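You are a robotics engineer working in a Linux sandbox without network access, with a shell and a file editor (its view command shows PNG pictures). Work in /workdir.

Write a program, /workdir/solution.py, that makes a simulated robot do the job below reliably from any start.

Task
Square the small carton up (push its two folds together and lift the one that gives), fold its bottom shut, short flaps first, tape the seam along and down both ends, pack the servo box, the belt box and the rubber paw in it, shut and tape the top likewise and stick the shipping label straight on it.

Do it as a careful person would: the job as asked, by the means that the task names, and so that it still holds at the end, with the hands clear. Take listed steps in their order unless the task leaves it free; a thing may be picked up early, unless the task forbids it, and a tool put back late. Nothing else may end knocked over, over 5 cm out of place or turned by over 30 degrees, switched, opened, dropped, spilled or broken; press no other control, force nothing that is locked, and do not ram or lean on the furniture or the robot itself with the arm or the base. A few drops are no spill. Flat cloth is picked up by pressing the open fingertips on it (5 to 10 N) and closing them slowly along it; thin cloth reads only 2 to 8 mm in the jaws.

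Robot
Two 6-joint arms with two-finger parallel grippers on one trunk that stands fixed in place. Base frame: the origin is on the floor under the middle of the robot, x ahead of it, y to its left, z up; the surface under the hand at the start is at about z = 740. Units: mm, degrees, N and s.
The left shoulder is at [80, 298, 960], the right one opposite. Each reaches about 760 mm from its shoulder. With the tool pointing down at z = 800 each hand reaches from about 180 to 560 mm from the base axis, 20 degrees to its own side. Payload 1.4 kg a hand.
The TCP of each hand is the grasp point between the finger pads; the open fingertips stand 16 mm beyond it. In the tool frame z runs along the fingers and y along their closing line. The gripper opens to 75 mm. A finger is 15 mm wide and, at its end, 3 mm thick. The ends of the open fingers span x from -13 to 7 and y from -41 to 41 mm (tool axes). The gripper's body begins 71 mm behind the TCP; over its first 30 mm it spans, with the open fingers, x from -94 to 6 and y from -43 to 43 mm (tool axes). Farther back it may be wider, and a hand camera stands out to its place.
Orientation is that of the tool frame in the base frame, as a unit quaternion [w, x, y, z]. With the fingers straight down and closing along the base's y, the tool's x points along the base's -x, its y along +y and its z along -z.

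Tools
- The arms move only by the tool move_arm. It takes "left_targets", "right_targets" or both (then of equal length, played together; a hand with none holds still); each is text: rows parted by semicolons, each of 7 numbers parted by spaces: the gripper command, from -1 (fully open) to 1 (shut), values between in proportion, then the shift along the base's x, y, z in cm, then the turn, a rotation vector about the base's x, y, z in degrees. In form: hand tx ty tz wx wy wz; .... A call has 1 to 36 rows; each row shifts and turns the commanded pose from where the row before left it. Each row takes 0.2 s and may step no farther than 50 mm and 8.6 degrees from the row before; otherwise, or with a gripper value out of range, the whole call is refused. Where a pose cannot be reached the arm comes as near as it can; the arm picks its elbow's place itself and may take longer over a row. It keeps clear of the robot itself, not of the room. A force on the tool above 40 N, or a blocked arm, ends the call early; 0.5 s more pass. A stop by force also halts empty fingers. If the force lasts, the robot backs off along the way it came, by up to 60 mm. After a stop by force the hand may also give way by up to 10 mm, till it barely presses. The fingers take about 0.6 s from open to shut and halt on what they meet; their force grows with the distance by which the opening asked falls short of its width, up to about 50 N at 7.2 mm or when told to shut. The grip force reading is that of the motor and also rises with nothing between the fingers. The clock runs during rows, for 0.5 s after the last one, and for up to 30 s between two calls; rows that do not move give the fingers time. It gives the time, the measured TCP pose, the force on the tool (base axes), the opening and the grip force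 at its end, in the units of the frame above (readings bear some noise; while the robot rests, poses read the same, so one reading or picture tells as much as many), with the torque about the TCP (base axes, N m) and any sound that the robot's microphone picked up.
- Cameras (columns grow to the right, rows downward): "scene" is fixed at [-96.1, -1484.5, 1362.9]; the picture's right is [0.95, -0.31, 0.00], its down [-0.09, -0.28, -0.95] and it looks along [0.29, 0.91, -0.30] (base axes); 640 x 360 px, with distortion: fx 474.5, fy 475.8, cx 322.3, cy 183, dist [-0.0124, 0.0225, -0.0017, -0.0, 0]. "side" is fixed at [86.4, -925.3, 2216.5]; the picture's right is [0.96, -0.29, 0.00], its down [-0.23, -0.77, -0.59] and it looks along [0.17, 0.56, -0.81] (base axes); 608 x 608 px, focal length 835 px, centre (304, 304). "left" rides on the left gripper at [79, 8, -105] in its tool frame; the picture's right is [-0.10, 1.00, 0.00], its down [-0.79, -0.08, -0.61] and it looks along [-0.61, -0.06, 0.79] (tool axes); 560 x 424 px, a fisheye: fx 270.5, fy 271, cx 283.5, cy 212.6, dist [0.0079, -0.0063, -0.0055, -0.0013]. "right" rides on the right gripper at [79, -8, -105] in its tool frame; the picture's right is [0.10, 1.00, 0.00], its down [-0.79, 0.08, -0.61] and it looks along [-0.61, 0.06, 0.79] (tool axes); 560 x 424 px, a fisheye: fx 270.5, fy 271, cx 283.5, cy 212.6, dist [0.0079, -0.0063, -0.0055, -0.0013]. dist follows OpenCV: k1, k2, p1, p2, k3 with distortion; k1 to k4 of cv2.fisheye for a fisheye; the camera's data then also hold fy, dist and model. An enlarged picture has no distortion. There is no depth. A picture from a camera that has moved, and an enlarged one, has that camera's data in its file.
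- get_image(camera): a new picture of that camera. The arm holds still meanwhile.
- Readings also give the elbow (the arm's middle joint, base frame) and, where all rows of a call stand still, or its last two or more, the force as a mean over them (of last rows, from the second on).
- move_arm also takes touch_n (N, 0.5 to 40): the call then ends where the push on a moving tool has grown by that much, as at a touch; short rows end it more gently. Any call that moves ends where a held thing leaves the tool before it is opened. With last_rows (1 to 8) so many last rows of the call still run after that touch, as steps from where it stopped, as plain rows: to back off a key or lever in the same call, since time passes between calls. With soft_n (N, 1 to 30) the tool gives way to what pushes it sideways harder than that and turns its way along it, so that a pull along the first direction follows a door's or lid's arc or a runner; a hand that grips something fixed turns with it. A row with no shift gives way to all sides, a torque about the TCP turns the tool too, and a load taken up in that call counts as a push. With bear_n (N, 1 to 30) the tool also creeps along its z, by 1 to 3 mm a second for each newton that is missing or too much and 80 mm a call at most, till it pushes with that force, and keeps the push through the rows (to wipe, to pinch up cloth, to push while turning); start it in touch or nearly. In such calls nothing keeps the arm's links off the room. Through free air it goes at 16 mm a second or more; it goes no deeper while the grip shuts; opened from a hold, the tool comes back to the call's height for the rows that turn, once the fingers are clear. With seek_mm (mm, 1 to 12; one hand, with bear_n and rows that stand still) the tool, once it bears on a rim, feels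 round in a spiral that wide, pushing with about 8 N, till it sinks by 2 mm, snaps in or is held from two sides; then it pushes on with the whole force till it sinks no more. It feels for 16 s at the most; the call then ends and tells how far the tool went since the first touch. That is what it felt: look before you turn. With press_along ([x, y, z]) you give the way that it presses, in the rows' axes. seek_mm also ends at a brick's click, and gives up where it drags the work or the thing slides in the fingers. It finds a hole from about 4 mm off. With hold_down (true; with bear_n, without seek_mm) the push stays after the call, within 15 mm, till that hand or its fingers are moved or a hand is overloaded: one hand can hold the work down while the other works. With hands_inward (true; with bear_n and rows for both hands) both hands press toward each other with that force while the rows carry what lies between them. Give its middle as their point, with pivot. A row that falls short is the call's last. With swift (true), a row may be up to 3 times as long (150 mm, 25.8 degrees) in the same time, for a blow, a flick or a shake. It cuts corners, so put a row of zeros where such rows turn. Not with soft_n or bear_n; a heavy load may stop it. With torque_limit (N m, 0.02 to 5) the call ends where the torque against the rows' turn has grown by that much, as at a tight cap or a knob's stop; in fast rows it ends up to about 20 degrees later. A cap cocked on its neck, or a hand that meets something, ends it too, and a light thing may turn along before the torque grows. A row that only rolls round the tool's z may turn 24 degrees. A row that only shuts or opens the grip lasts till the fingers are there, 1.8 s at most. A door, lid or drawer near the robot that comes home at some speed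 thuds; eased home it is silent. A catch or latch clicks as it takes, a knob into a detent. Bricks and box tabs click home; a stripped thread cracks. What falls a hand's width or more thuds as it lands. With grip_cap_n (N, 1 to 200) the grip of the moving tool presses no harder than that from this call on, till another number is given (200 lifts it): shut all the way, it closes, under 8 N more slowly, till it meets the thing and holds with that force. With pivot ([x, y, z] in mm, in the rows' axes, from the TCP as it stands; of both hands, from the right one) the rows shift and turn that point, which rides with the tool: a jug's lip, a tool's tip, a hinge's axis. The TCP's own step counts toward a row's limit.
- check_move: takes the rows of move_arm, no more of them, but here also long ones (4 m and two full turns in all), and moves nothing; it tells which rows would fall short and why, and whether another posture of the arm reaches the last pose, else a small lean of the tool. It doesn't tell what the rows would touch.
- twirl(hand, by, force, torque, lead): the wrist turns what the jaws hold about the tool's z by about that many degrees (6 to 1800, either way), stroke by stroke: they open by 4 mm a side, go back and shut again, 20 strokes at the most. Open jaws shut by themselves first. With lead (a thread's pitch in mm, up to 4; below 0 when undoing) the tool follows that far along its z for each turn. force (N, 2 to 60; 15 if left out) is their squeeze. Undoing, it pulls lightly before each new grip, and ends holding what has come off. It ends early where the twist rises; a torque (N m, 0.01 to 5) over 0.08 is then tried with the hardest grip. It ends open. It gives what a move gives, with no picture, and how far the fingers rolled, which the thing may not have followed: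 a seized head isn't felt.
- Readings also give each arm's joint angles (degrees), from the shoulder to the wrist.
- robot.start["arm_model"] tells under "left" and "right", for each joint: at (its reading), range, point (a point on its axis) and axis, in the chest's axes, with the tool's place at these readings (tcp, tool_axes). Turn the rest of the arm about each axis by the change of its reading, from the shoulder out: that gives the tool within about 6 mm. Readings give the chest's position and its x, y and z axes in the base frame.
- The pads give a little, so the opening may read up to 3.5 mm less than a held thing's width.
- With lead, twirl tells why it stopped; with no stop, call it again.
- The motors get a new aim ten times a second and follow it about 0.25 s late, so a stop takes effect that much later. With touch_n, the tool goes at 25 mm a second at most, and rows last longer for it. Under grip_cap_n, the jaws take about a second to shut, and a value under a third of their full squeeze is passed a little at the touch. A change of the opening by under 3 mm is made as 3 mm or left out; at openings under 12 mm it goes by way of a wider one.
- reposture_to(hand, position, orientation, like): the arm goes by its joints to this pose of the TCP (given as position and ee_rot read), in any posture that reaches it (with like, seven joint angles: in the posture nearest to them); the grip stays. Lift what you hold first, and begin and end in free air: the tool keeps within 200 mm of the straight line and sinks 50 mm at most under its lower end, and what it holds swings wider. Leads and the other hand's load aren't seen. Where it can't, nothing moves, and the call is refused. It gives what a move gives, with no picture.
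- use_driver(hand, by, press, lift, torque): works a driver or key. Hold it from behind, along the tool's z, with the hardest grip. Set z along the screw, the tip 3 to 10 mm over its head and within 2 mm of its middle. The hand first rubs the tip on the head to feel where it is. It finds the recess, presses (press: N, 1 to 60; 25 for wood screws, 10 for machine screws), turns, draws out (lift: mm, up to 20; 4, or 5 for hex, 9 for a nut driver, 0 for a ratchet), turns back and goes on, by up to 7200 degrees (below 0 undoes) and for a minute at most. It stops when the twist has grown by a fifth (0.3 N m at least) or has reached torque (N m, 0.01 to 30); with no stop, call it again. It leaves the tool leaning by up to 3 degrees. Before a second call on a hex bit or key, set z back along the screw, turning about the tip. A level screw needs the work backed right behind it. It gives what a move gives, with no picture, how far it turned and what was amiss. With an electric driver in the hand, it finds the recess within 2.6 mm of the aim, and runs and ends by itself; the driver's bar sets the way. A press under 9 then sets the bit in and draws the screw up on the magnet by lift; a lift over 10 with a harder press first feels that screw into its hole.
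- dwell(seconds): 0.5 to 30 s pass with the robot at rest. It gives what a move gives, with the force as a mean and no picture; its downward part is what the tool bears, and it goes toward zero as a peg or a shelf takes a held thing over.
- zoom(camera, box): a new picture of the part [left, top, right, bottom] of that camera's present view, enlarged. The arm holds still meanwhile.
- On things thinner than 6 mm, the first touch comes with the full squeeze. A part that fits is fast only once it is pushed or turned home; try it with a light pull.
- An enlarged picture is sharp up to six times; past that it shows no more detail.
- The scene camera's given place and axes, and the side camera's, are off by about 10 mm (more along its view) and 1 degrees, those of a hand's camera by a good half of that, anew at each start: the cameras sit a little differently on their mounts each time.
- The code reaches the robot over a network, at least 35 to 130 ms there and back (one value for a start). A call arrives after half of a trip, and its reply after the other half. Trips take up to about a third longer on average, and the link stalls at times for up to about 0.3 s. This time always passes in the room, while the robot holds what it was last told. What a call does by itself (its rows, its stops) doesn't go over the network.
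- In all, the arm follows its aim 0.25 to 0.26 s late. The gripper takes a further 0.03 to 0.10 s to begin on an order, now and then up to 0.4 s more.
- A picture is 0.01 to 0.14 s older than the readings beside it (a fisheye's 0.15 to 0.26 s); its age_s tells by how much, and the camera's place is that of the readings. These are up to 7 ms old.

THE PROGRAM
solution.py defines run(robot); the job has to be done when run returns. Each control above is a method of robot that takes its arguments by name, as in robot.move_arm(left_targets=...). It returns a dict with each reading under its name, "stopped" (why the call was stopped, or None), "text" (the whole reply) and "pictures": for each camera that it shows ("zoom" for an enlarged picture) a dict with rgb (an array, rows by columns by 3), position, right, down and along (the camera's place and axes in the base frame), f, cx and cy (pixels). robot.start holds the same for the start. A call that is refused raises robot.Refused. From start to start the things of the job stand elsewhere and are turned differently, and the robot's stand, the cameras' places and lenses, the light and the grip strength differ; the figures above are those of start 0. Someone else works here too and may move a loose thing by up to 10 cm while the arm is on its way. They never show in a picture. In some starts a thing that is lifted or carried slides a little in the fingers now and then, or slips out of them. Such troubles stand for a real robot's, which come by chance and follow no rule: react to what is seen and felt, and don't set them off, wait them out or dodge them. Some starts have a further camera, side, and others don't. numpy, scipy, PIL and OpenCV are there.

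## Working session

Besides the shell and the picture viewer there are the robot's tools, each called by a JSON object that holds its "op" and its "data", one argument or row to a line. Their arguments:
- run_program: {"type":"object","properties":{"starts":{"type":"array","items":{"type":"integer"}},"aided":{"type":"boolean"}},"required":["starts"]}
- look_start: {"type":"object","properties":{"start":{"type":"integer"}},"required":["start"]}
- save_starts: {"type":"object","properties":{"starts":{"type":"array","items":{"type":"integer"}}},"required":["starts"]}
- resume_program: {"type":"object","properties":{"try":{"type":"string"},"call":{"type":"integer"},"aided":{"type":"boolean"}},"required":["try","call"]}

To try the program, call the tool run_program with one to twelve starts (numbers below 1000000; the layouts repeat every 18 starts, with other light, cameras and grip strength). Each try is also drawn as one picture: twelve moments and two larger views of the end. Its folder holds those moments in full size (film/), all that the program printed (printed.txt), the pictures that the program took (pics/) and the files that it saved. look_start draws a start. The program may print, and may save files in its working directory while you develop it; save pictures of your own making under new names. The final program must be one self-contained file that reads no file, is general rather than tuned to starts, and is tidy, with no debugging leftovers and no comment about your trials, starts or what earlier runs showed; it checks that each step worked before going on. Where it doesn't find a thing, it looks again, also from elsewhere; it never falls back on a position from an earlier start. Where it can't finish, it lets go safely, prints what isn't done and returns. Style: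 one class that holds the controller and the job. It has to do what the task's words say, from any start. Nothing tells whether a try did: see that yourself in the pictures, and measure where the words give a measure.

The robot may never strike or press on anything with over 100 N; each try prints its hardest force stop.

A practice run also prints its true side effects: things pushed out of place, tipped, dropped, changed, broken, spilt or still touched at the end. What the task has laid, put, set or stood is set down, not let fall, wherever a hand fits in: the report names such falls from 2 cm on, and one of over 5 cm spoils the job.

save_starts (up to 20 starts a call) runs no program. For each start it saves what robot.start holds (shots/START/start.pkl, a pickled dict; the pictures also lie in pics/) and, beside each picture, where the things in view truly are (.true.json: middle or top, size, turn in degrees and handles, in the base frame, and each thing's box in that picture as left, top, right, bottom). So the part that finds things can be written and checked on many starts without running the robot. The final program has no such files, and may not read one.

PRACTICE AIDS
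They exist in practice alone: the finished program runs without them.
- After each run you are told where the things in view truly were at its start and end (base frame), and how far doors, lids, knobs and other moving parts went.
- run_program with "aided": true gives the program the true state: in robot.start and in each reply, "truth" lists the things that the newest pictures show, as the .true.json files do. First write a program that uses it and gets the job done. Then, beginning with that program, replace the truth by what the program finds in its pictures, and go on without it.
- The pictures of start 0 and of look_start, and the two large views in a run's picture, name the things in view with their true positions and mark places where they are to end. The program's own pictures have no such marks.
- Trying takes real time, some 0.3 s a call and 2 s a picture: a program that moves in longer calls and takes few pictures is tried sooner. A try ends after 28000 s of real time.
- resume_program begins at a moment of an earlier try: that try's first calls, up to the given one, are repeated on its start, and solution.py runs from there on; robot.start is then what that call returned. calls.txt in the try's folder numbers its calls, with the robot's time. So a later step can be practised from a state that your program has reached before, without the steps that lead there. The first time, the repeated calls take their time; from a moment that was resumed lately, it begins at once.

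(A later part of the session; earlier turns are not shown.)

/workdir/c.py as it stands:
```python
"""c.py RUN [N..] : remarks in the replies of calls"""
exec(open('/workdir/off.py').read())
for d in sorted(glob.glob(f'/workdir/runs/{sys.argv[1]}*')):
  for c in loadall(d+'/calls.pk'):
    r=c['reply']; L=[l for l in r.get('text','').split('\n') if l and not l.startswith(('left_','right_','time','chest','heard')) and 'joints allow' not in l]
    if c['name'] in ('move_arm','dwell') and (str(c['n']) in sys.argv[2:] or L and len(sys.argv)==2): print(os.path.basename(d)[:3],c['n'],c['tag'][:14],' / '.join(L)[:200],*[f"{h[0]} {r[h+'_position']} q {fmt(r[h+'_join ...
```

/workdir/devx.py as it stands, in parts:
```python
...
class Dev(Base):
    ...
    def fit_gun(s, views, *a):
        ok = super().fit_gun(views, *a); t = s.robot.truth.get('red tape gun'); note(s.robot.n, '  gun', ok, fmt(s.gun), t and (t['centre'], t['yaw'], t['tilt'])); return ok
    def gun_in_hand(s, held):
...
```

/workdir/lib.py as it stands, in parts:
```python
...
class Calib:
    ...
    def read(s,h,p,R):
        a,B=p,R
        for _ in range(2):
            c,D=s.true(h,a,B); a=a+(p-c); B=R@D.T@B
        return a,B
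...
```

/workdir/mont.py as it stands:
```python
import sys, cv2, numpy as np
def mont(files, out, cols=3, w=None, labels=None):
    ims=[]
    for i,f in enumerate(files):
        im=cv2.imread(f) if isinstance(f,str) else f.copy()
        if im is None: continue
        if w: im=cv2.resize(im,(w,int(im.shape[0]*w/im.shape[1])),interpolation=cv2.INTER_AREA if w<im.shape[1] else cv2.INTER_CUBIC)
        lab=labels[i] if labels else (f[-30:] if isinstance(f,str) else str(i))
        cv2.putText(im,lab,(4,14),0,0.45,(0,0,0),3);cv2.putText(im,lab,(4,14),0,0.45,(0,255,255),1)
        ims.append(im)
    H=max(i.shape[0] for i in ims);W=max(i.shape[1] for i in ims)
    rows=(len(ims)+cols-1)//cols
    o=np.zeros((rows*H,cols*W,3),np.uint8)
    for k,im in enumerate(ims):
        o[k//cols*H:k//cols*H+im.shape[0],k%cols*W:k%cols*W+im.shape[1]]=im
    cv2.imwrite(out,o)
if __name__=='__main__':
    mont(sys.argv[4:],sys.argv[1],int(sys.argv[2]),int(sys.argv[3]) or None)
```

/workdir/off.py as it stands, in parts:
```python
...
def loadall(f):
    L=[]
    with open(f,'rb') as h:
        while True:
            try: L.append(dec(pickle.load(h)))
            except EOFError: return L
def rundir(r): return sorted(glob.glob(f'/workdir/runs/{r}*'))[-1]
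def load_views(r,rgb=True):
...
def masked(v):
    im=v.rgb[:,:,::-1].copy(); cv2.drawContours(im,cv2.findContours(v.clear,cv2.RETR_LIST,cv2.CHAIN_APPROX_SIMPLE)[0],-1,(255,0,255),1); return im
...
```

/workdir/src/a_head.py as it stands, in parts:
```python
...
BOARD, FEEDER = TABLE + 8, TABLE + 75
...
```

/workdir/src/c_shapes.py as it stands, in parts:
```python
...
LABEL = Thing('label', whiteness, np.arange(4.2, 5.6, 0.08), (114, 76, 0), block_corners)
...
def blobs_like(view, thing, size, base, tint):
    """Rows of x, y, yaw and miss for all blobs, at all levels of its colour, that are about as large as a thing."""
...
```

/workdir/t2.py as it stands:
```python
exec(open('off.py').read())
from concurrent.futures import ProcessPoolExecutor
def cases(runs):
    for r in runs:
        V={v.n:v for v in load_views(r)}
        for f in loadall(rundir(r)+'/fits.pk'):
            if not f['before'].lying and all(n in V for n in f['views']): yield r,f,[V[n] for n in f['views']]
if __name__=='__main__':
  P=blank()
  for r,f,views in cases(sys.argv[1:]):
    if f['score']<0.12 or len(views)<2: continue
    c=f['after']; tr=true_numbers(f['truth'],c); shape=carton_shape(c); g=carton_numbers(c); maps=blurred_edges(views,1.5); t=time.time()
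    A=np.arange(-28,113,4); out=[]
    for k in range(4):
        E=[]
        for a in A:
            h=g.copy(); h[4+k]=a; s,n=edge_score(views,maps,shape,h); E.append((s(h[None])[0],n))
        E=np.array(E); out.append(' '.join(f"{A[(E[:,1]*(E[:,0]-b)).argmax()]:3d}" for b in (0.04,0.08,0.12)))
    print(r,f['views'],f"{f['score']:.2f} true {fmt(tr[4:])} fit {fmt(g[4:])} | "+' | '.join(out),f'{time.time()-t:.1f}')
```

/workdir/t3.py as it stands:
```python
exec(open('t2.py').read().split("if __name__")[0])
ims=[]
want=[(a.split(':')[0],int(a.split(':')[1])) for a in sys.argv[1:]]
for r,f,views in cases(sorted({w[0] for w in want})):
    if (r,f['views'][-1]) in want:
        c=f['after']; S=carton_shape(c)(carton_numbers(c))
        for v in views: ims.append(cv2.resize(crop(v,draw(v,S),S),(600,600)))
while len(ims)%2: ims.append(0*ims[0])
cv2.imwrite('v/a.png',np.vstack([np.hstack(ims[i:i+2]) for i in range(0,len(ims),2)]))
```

```bash
cd /workdir; python3 t3.py 067_start0:811 067_start0:876; grep -n "" runs/067_start5/notes.txt | cut -c1-170 | sed -n '30,140p' | grep -v "^.*s[0-9]* wall"
```

```text
30:== 7 fold the long flaps of the bottom call 229 t 493.1 cpu 37
31:245   carton 0.30 guess 425 -70 -39 86 104 105 -5 -2 fit 426 -69 -38 87 100 104 -5 -2 true 437 -63 -37 87 100 100 -7 -2 z 864 2.3s
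32:266   carton 0.31 guess 426 -69 -38 87 100 104 -5 48 fit 423 -80 -39 88 99 103 3 49 true 434 -72 -37 87 99 100 2 49 z 864 2.2s
33:285   carton 0.35 guess 423 -80 -39 88 99 103 48 49 fit 423 -79 -37 87 97 103 48 50 true 434 -72 -36 87 99 100 48 49 z 864 2.1s
35:== 8 tape the bottom call 286 t 604.6 cpu 45
36:298   carton 0.31 guess 423 -79 -37 87 90 90 90 90 fit 422 -76 -37 88 92 93 92 92 true 434 -72 -36 88 99 100 90 90 z 864 1.6s
37:300   gun True 322 -522 20 ([347.0, -522.0, 769.0], 21.0, 0)
38:310   in hand [-0.2  0.   6.3] [-0.   0.1  0. ] False
39:359   carton 0.26 guess 422 -76 -37 88 90 90 90 90 fit 423 -77 -36 87 90 90 90 90 true 435 -69 -35 88 99 99 90 90 z 864 0.4s
40:363   carton 0.24 guess 423 -77 -36 87 90 90 90 90 fit 423 -77 -36 87 90 90 90 90 true 435 -69 -35 88 99 99 90 90 z 864 0.3s
41:363   tape seen True
43:== 9 tip the carton over call 364 t 750.0 cpu 48
44:381   carton 0.25 guess 425 -70 -43 87 90 90 90 90 fit 426 -66 -42 86 90 90 90 90 true 436 -60 -42 88 99 99 90 90 z 864 0.3s
45:402   carton 0.30 guess 455 -36 -44 90 0 0 0 0 fit 455 -36 -45 92 2 2 0 -2 true 465 -29 -44 92 1 -0 1 1 z 895 0.3s
47:== 10 stand it on its bottom call 403 t 827.5 cpu 49
48:417   carton 0.26 guess 417 -82 -132 92 2 2 0 -2 fit 422 -86 -133 95 3 1 2 2 true 436 -78 -132 92 1 -0 1 1 z 790 2.1s
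50:== 11 turn it for packing call 418 t 855.3 cpu 51
51:432   carton 0.28 guess 385 -50 -134 95 3 1 2 2 fit 383 -52 -133 92 1 2 2 3 true 395 -45 -131 92 1 0 1 1 z 790 2.2s
53:== 12 pack the servo box, the belt box and the rubber paw call 433 t 878.6 cpu 53
54:436   spot servo box False False ([340.0, 317.0, 764.0], -87.0, 0)
55:438   spot servo box False False ([340.0, 317.0, 764.0], -87.0, 0)
56:440   spot servo box False False ([340.0, 317.0, 764.0], -87.0, 0)
57:442   spot servo box True 336 308 748 -87.0 (62, 44, 32) ([340.0, 317.0, 764.0], -87.0, 0)
58:445   spot servo box True 337 306 748 -90.0 (62, 44, 32) ([340.0, 317.0, 764.0], -87.0, 0)
59:461   spot servo box True 346 -40 748 51.0 (62, 44, 32) ([356.0, -34.0, 762.0], -130.0, 5)
60:465   carton 0.28 guess 383 -52 -133 92 1 2 2 3 fit 379 -43 -131 92 2 2 2 -1 true 391 -36 -130 92 1 0 1 -1 z 790 2.3s
61:468   spot belt box True 415 254 748 87.0 (90, 40, 26) ([422.0, 265.0, 761.0], -92.0, 0)
62:472   spot belt box True 417 253 748 87.0 (90, 40, 26) ([422.0, 265.0, 761.0], -92.0, 0)
63:487   spot belt box True 410 -67 748 45.0 (90, 40, 26) ([420.0, -59.0, 760.0], -135.0, 0)
64:491   carton 0.26 guess 379 -43 -131 92 2 2 2 -1 fit 383 -43 -133 92 2 2 2 2 true 394 -37 -131 92 1 0 1 1 z 790 2.1s
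65:494   spot rubber paw True 335 204 748 33.0 (44, 44, 33) ([342.0, 213.0, 764.0], 90.0, 0)
66:499   spot rubber paw True 336 205 748 87.0 (44, 44, 33) ([342.0, 213.0, 764.0], 90.0, 0)
67:515   spot rubber paw True 389 3 748 78.0 (44, 44, 33) ([399.0, 11.0, 764.0], -140.0, 0)
68:519   carton 0.25 guess 383 -43 -133 92 2 2 2 2 fit 381 -42 -132 91 2 3 2 1 true 393 -36 -131 92 1 0 1 1 z 790 2.3s
70:== 13 turn the carton to shut its top call 520 t 1049.2 cpu 62
71:533   carton 0.23 guess 425 -70 -40 91 2 3 2 1 fit 430 -67 -40 90 2 3 -0 2 true 441 -61 -40 93 1 1 1 1 z 790 6.6s
73:== 14 fold the short flaps of the top call 534 t 1073.3 cpu 68
74:563   carton 0.27 guess 430 -67 -40 90 48 3 -5 -5 fit 427 -68 -43 92 52 3 -6 -5 true 439 -61 -42 93 51 2 -8 -6 z 790 2.2s
75:583   carton 0.27 guess 427 -68 -43 92 52 48 -6 -5 fit 421 -67 -45 93 52 46 -5 -7 true 434 -60 -44 93 51 46 -8 -6 z 790 2.1s
76:609   carton 0.29 guess 421 -67 -45 93 98 98 -5 -7 fit 419 -67 -45 92 99 104 -5 -6 true 432 -61 -44 93 100 102 -8 -6 z 790 2.1s
78:== 15 fold the long flaps of the top call 610 t 1223.4 cpu 75
79:631   carton 0.33 guess 419 -67 -45 92 99 104 -5 48 fit 417 -70 -43 93 99 104 3 49 true 429 -62 -41 93 100 102 2 49 z 790 2.3s
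80:650   carton 0.38 guess 417 -70 -43 93 99 104 48 49 fit 418 -71 -40 93 99 103 49 49 true 429 -64 -39 93 100 102 49 49 z 790 2.1s
82:== 16 tape the top call 651 t 1297.2 cpu 80
83:661   carton 0.39 guess 418 -71 -40 93 90 90 90 90 fit 416 -68 -41 95 92 92 91 91 true 429 -64 -39 93 100 101 91 90 z 790 1.6s
84:663   gun True 321 -521 19 ([346.0, -521.0, 769.0], 21.0, 0)
85:671   in hand [-0.5  0.   8.4] [ 0.  -1.8  0. ] False
86:722   carton 0.23 guess 416 -68 -41 95 90 90 90 90 fit 413 -62 -39 95 90 90 90 90 true 429 -56 -38 93 100 101 90 90 z 790 0.3s
87:722   tape seen True
89:== 17 put the tape gun back call 723 t 1436.8 cpu 83
90:726   gun True 324 -528 20 ([352.0, -525.0, 769.0], 21.0, 0)
91:741   gun True 434 -422 -13 ([459.0, -419.0, 769.0], -12.0, 0)
93:== 18 stick the label on call 742 t 1473.9 cpu 83
94:744   spot label True 528 192 815 -17.0 (114, 76, 0) ([536.0, 204.0, 815.0], -105.0, 0)
95:746   spot label True 528 190 815 -17.5 (114, 76, 0) ([536.0, 204.0, 815.0], -105.0, 0)
96:784   carton 0.25 guess 413 -62 -39 95 90 90 90 90 fit 422 -53 -34 87 90 90 90 90 true 427 -56 -38 93 99 101 90 90 z 790 0.3s
97:786   spot label True 398 -82 841 -37.0 (114, 76, 0) ([409.0, -75.0, 840.0], -126.0, 0)
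99:end call 787 t 1565.0 cpu 84
```

View /workdir/v/a.png

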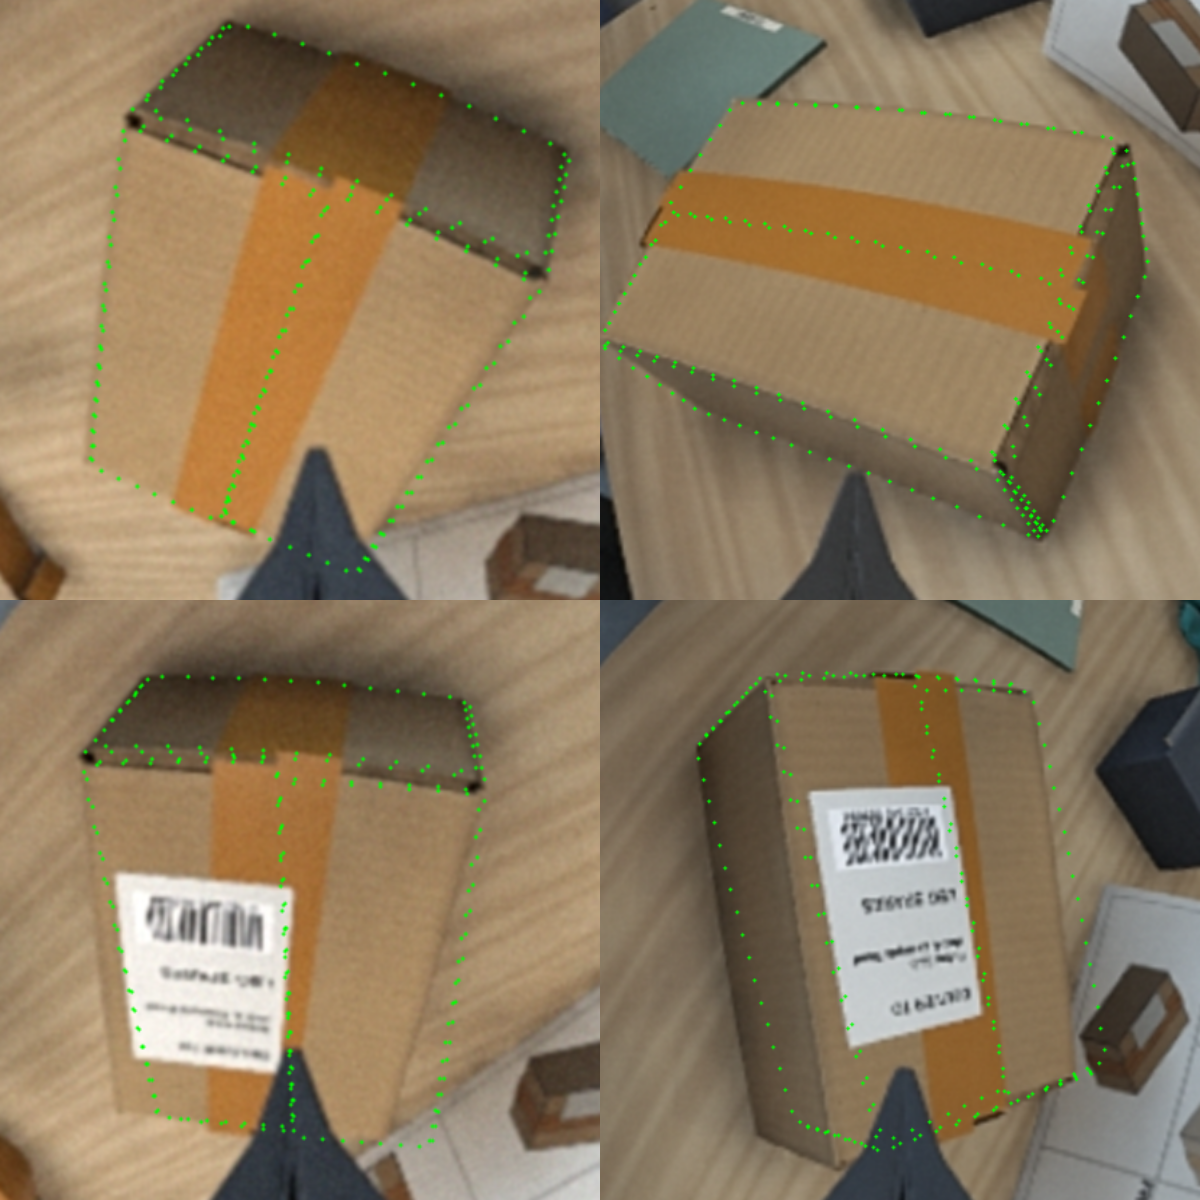

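```bash
cd /workdir; awk '$1>=292 && $1<=356' runs/067_start0/moves.txt | cut -c1-150; awk '$1>=716 && $1<=735' runs/067_start0/moves.txt | cut -c1-150; python3 c.py 067 | cut -c1-260 | head -30
```

```text
293 take_gun | r at 453 -585 810 miss -2 -1 -6 lag -2 -1 -5 0 1 -0 F -2 2 1 w 61.8 
294 take_gun | r at 449 -584 802 miss 1 -2 2 lag -1 -2 -3 -0 1 -0 F -2 3 0 w 61.8 
295 take_gun | r at 449 -585 803 miss 1 -1 1 lag -0 -3 -2 -0 1 0 F -2 3 0 w 61.8 
296 take_gun | r at 451 -587 805 miss -0 1 -1 lag -1 -2 -3 -0 0 0 F -2 3 1 w 61.8 
297 take_gun | r at 452 -589 765 miss -2 3 -3 lag -2 -0 -5 -0 0 0 F 0 -0 0 w 61.8 
298 take_gun | r at 449 -586 760 miss 1 0 2 lag -1 -0 -3 -0 0 0 F 2 -3 1 w 61.8 
299 take_gun | r at 450 -585 760 miss 0 -1 2 lag -1 -1 -1 -0 0 0 F 0 1 0 w 61.8 
300 take_gun | r at 449 -586 760 miss 1 0 2 lag -0 -1 1 -0 0 0 F -0 1 -0 w 61.8 
302 once | r at 451 -582 873 miss -1 -4 9 lag -0 -1 1 -0 0 0 F 0 0 -5 w 21.8 
306 run_tape | r at 519 -161 886 miss -0 -4 -1 lag -0 -3 -0 -1 -0 -0 F 4 -0 -2 w 21.8 
307 run_tape | r at 508 -157 884 miss 3 -1 1 lag 2 -3 0 -1 -1 -0 F 3 -1 -3 w 21.8 
308 run_tape | r at 506 -155 885 miss 1 1 1 lag 2 -3 0 -1 -1 -0 F 3 -1 -3 w 21.8 
309 stick | r at 504 -151 884 miss -4 3 1 lag 2 -3 1 -0 -0 0 F 3 -3 -4 w 21.8 
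310 stick | r at 503 -150 885 miss -3 2 1 lag 2 -3 1 -0 -0 0 F 4 -1 -4 w 21.8 rip
311 run_tape | r at 503 -149 895 miss -5 2 -1 lag 1 -4 1 0 0 0 F 8 -4 -4 w 21.8 rip
312 run_tape | r at 502 -149 903 miss -4 2 -1 lag 1 -4 0 0 0 0 F 3 -2 -7 w 21.8 
313 run_tape | r at 502 -153 908 miss -4 6 0 lag 1 -4 0 0 0 0 F 2 0 -4 w 21.8 
314 run_tape | r at 497 -146 931 miss -2 1 -4 lag 2 -3 0 0 0 0 F -2 0 -7 w 21.8 
315 run_tape | r at 469 -126 927 miss 12 -7 1 lag 6 -5 0 -0 -1 -0 F 3 -1 -2 w 21.8 
316 run_tape | r at 470 -127 923 miss 10 -5 -0 lag 10 -7 0 -1 -2 -0 F 2 -1 5 w 21.8 rip
317 run_tape | r at 464 -116 923 miss 1 -3 -0 lag 11 -9 0 -1 -2 -1 F 3 -1 5 w 21.8 rip
318 withdraw | l at 371 -45 930 miss 2 -0 8 lag 0 0 0 0 0 0 F 1 2 -0 w 29.6 
319 hold_flap | l at 394 9 941 miss 3 -0 -1 lag 0 0 0 0 0 0 F -2 -1 -0 w 0.0 
320 hold_flap | l at 396 9 930 miss 1 0 -4 lag 0 0 -2 0 0 0 F -0 0 1 w 0.0 
321 hold_flap | l at 394 12 915 miss 2 -2 1 lag 1 -1 -1 0 0 0 F 1 1 10 w 0.0 
322 hold_flap | l at 394 12 914 miss 3 -3 3 lag 3 -2 0 0 0 0 F -3 2 14 w 0.0 
323 run_tape | r at 448 -100 922 miss -2 -4 1 lag 10 -11 0 -2 -2 -1 F 3 -1 6 w 21.8 rip
324 run_tape | r at 427 -82 921 miss -3 -3 1 lag 8 -12 0 -2 -2 -1 F 1 -2 5 w 21.8 rip
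325 run_tape | r at 404 -64 922 miss -3 -2 1 lag 7 -13 0 -2 -1 -1 F 1 -0 4 w 21.8 rip, rip
326 run_tape | r at 379 -44 922 miss -2 -2 0 lag 6 -14 0 -2 -1 -1 F 1 0 5 w 21.8 rip
327 run_tape | r at 357 -27 923 miss -4 1 -1 lag 4 -14 0 -2 -1 -1 F 2 -2 3 w 21.8 rip
328 run_tape | r at 340 -16 923 miss -2 2 -0 lag 3 -13 0 -2 -1 -1 F 2 -3 4 w 21.8 rip
329 run_tape | r at 332 -9 923 miss -2 2 -1 lag 2 -12 0 -2 -1 -1 F 1 -2 3 w 21.8 rip
330 run_tape | r at 330 -10 927 miss -3 5 -1 lag 2 -3 0 -2 -1 -1 F 1 -3 -5 w 21.8 
331 run_tape | r at 306 20 925 miss 1 -8 2 lag 2 -5 1 -2 -1 -1 F 0 0 -4 w 21.8 
332 run_tape | r at 305 17 900 miss 1 -3 0 lag 3 -6 1 -2 -1 -1 F 0 -1 -3 w 21.8 
333 run_tape | r at 308 11 892 miss 1 -1 6 lag 3 -6 3 -1 -1 -1 F -0 3 -4 w 21.8 
334 stick | r at 314 2 895 miss -0 5 2 lag 4 -5 4 -1 -1 -0 F -2 4 -6 w 21.8 
335 stick | r at 317 2 897 miss -3 5 0 lag 5 -4 4 -0 -0 0 F -4 5 -4 w 21.8 rip
336 run_tape | r at 317 2 884 miss -3 5 -1 lag 5 -4 3 -0 -0 1 F -4 2 -4 w 21.8 
337 run_tape | r at 318 3 865 miss -4 4 -2 lag 5 -4 2 -0 -0 1 F -5 3 -3 w 21.8 rip
338 run_tape | r at 320 6 863 miss -6 1 -1 lag 4 -5 2 -1 -0 1 F -1 2 -6 w 21.8 
339 run_tape | r at 319 5 864 miss -5 2 -2 lag 4 -6 1 -1 0 0 F -2 2 -5 w 21.8 
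340 run_tape | r at 318 6 865 miss -4 1 -2 lag 3 -7 0 -1 0 0 F -3 2 -5 w 21.8 snap
341 run_tape | r at 300 17 866 miss -1 3 -0 lag 3 -7 0 -1 0 0 F 0 -2 -5 w 21.8 
342 withdraw | l at 395 33 997 miss 3 2 2 lag 0 0 0 0 0 0 F -3 0 -2 w 0.0 
344 run_tape | r at 296 25 959 miss -3 -1 1 lag 3 -7 0 -1 0 0 F 2 -1 -5 w 21.8 
347 lay_gun | r at 459 -587 800 miss -9 1 -20 lag -7 1 -16 1 2 -0 F -1 -1 -0 w 21.8 
348 lay_gun | r at 458 -587 795 miss -8 0 -15 lag -13 1 -25 0 4 0 F -4 3 3 w 21.8 
349 lay_gun | r at 458 -587 795 miss -8 1 -15 lag -20 2 -25 -0 6 0 F -4 3 5 w 21.8 
350 lay_gun | r at 458 -587 794 miss -7 1 -14 lag -25 3 -25 -0 8 1 F 0 1 4 w 21.8 
351 lay_gun | r at 457 -588 792 miss -7 2 -30 lag -25 3 -25 -0 8 1 F 1 -2 14 w 21.8 
355 withdraw | r at 436 -585 836 miss 1 -5 12 lag 0 0 0 0 0 0 F 0 -0 -1 w 74.4 
718 take_gun | r at 457 -590 812 miss -0 3 -8 lag -0 3 -7 1 0 -0 F 2 -2 -0 w 62.2 
719 take_gun | r at 456 -588 804 miss 1 2 0 lag 0 5 -7 1 0 0 F -4 3 1 w 62.2 
720 take_gun | r at 455 -585 801 miss 2 -1 3 lag 2 4 -4 1 -0 0 F 0 -0 -0 w 62.2 
721 take_gun | r at 456 -586 799 miss 1 -1 5 lag 3 4 -0 1 -1 0 F 2 -2 -0 w 62.2 
722 take_gun | r at 458 -587 769 miss -1 1 -7 lag 2 5 -6 1 -1 0 F -4 4 2 w 62.2 
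723 take_gun | r at 458 -588 765 miss -1 2 -3 lag 1 6 -9 1 -1 0 F -0 -0 1 w 62.2 
724 take_gun | r at 457 -586 762 miss -0 -0 0 lag 1 6 -9 1 -1 0 F 0 -0 1 w 62.2 
726 FAILED a move ended early: the right hand has lost what it held
728 withdraw | l at 351 -36 932 miss 5 -8 18 lag 0 0 0 0 0 0 F 1 0 -2 w 46.2 
735 press_shut | l at 362 -48 899 miss 5 -5 4 lag 4 -4 3 0 0 0 F 0 -1 1 w 74.4 
067 352 tape the botto stops so far: 1, the hardest at 40 N / stopped in row 1 (right hand): the force on the tool passed its limit at 40 N (the readings are from after the stop); the commanded pose is now the measured one
067 353 tape the botto stops so far: 1, the hardest at 40 N
067 354 tape the botto stops so far: 1, the hardest at 40 N
067 355 tape the botto stops so far: 1, the hardest at 40 N
067 356 tape the botto stops so far: 1, the hardest at 40 N
067 357 tape the botto stops so far: 1, the hardest at 40 N
067 360 tape the botto stops so far: 1, the hardest at 40 N
067 361 tape the botto stops so far: 1, the hardest at 40 N
067 362 tape the botto stops so far: 1, the hardest at 40 N
067 363 tape the botto stops so far: 1, the hardest at 40 N
067 364 tape the botto stops so far: 1, the hardest at 40 N
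067 365 tape the botto stops so far: 1, the hardest at 40 N
067 366 tape the botto stops so far: 1, the hardest at 40 N
067 367 tape the botto stops so far: 1, the hardest at 40 N
067 368 tape the botto stops so far: 1, the hardest at 40 N
067 369 tape the botto stops so far: 1, the hardest at 40 N
067 370 tape the botto stops so far: 1, the hardest at 40 N
067 372 tape the botto stops so far: 1, the hardest at 40 N
067 374 tape the botto stops so far: 1, the hardest at 40 N
067 375 tape the botto stops so far: 1, the hardest at 40 N
067 376 tape the botto stops so far: 1, the hardest at 40 N
067 377 tape the botto stops so far: 1, the hardest at 40 N
067 378 tape the botto stops so far: 1, the hardest at 40 N
067 379 tape the botto stops so far: 1, the hardest at 40 N
067 380 tape the botto stops so far: 1, the hardest at 40 N
067 382 tape the botto stops so far: 1, the hardest at 40 N
067 383 tape the botto stops so far: 1, the hardest at 40 N
067 384 tape the botto stops so far: 1, the hardest at 40 N
067 385 tape the botto stops so far: 1, the hardest at 40 N
067 386 tape the botto stops so far: 1, the hardest at 40 N
```

```bash
cd /workdir; cat > t10.py <<'EOF'
"""gun in hand pictures"""
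exec(open('off.py').read())
ims=[]
for r in sys.argv[1:]:
    notes=[l.split() for l in open(rundir(r)+'/notes.txt') if 'in hand' in l]
    V={v.n:v for v in load_views(r)}
    for l in notes:
        v=V[int(l[0])]; ims.append(v.rgb[:,:,::-1].copy()); cv2.putText(ims[-1],r+' '+' '.join(l[:9]),(5,20),0,0.5,(0,0,255),1)
        t=v.truth.get('red tape gun'); print(r,l[0],t and {k:t[k] for k in t if k in('centre','yaw','tilt')})
while len(ims)%3: ims.append(0*ims[0])
cv2.imwrite('v/a.png',np.vstack([np.hstack(ims[i:i+3]) for i in range(0,len(ims),3)]))
EOF
python3 t10.py 067_start0 067_start5
```

```text
067_start0 305 {'centre': [608.0, -197.0, 1063.0], 'yaw': 109.0, 'tilt': 93}
067_start0 381 {'centre': [594.0, -227.0, 1060.0], 'yaw': 127.0, 'tilt': 91}
067_start0 759 {'centre': [554.0, -254.0, 992.0], 'yaw': 93.0, 'tilt': 94}
067_start5 310 {'centre': [608.0, -199.0, 1072.0], 'yaw': 131.0, 'tilt': 91}
067_start5 671 {'centre': [604.0, -194.0, 994.0], 'yaw': 99.0, 'tilt': 94}
```

View /workdir/v/a.png

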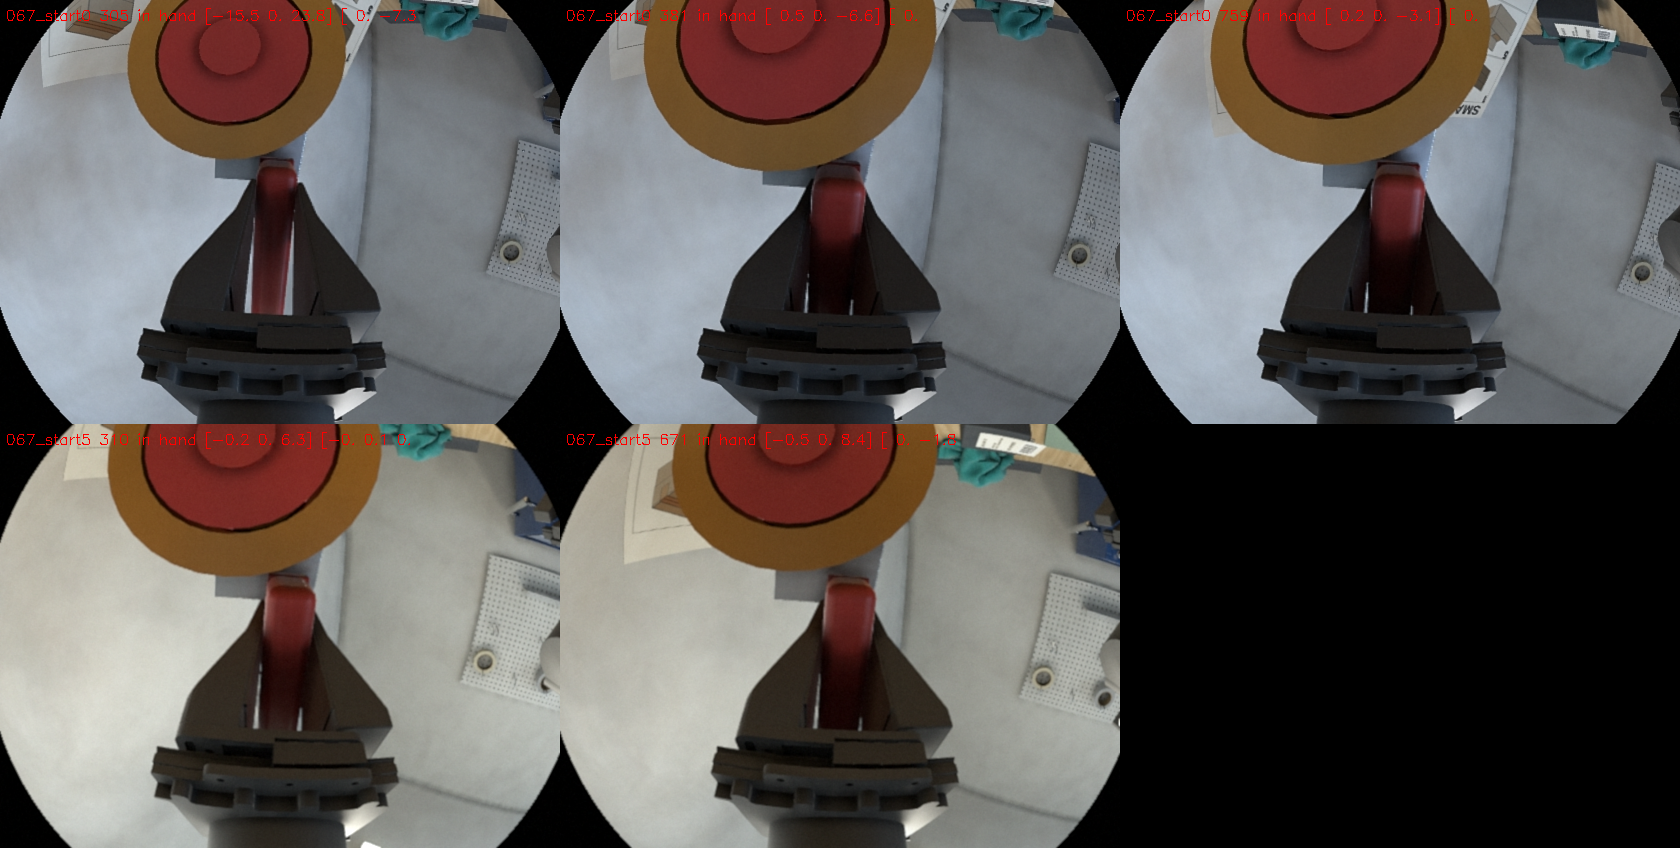

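```bash
cd /workdir; cat > t11.py <<'EOF'
exec(open('off.py').read())
r=sys.argv[1]; thing=globals()[sys.argv[2]]; V={v.n:v for v in load_views(r)}; wood=loadall(rundir(r)+'/fits.pk')[-1]['wood']; ims=[]
base=FEEDER if thing is LABEL else BOARD
for n in map(int,sys.argv[3:]):
    v=V[n]; t=v.tint-wood[v.hand]; m=thing.measure(t); L=thing.levels
    ims+= [masked(v), cv2.applyColorMap(np.uint8(np.clip((m-L[0])/(L[-1]-L[0]),0,1)*255),cv2.COLORMAP_JET)]
    print(n); print(blobs_like(v,thing,thing.size,base,t))
while len(ims)%4: ims.append(0*ims[0])
cv2.imwrite('v/a.png',np.vstack([np.hstack(ims[i:i+4]) for i in range(0,len(ims),4)]))
EOF
python3 t11.py 067_start5 SERVO 436 438 440 442
```

```text
436
[[  0.    0.    0.    6. ]
 [-57.9 532.8  36.    4.2]
 [334.4 306.7  87.    2.7]
 [333.2 307.  -90.    3.5]]
438
[[  0.    0.    0.    6. ]
 [251.6 558.8 -63.    3.3]
 [336.7 309.2 -87.    1.7]
 [195.4 302.   72.    4.8]
 [337.4 309.5 -90.    2.7]
 [337.5 309.6 -90.    3.6]
 [337.3 309.5 -69.    3.8]
 [337.3 309.7 -69.    4. ]
 [337.4 309.7 -72.    4.4]
 [337.4 308.8  -3.    4.5]
 [337.7 309.7   6.    4.8]]
440
[[  0.    0.    0.    6. ]
 [189.8 437.2  42.    3.5]
 [336.4 308.8 -87.    1. ]
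 [336.3 308.7 -90.    1.5]
 [336.3 309.  -90.    2. ]
 [336.2 318.1 -39.    5.4]
 [336.3 309.1 -90.    2.3]
 [336.3 318.3 -36.    5.4]
 [336.1 309.3 -90.    2.8]
 [336.1 309.6 -90.    3.4]
 [336.  309.6 -90.    3.6]
 [336.  309.3  69.    3.7]]
442
[[  0.    0.    0.    6. ]
 [231.6 475.8  21.    5. ]
 [335.9 308.  -87.    1. ]
 [416.3 254.3 -78.    3.2]
 [416.2 253.7  87.    3.9]
 [335.5 308.4 -90.    1.9]
 [335.3 308.1 -90.    2.8]
 [335.1 308.1 -90.    3.4]
 [330.9 310.5  39.    3.8]]
```

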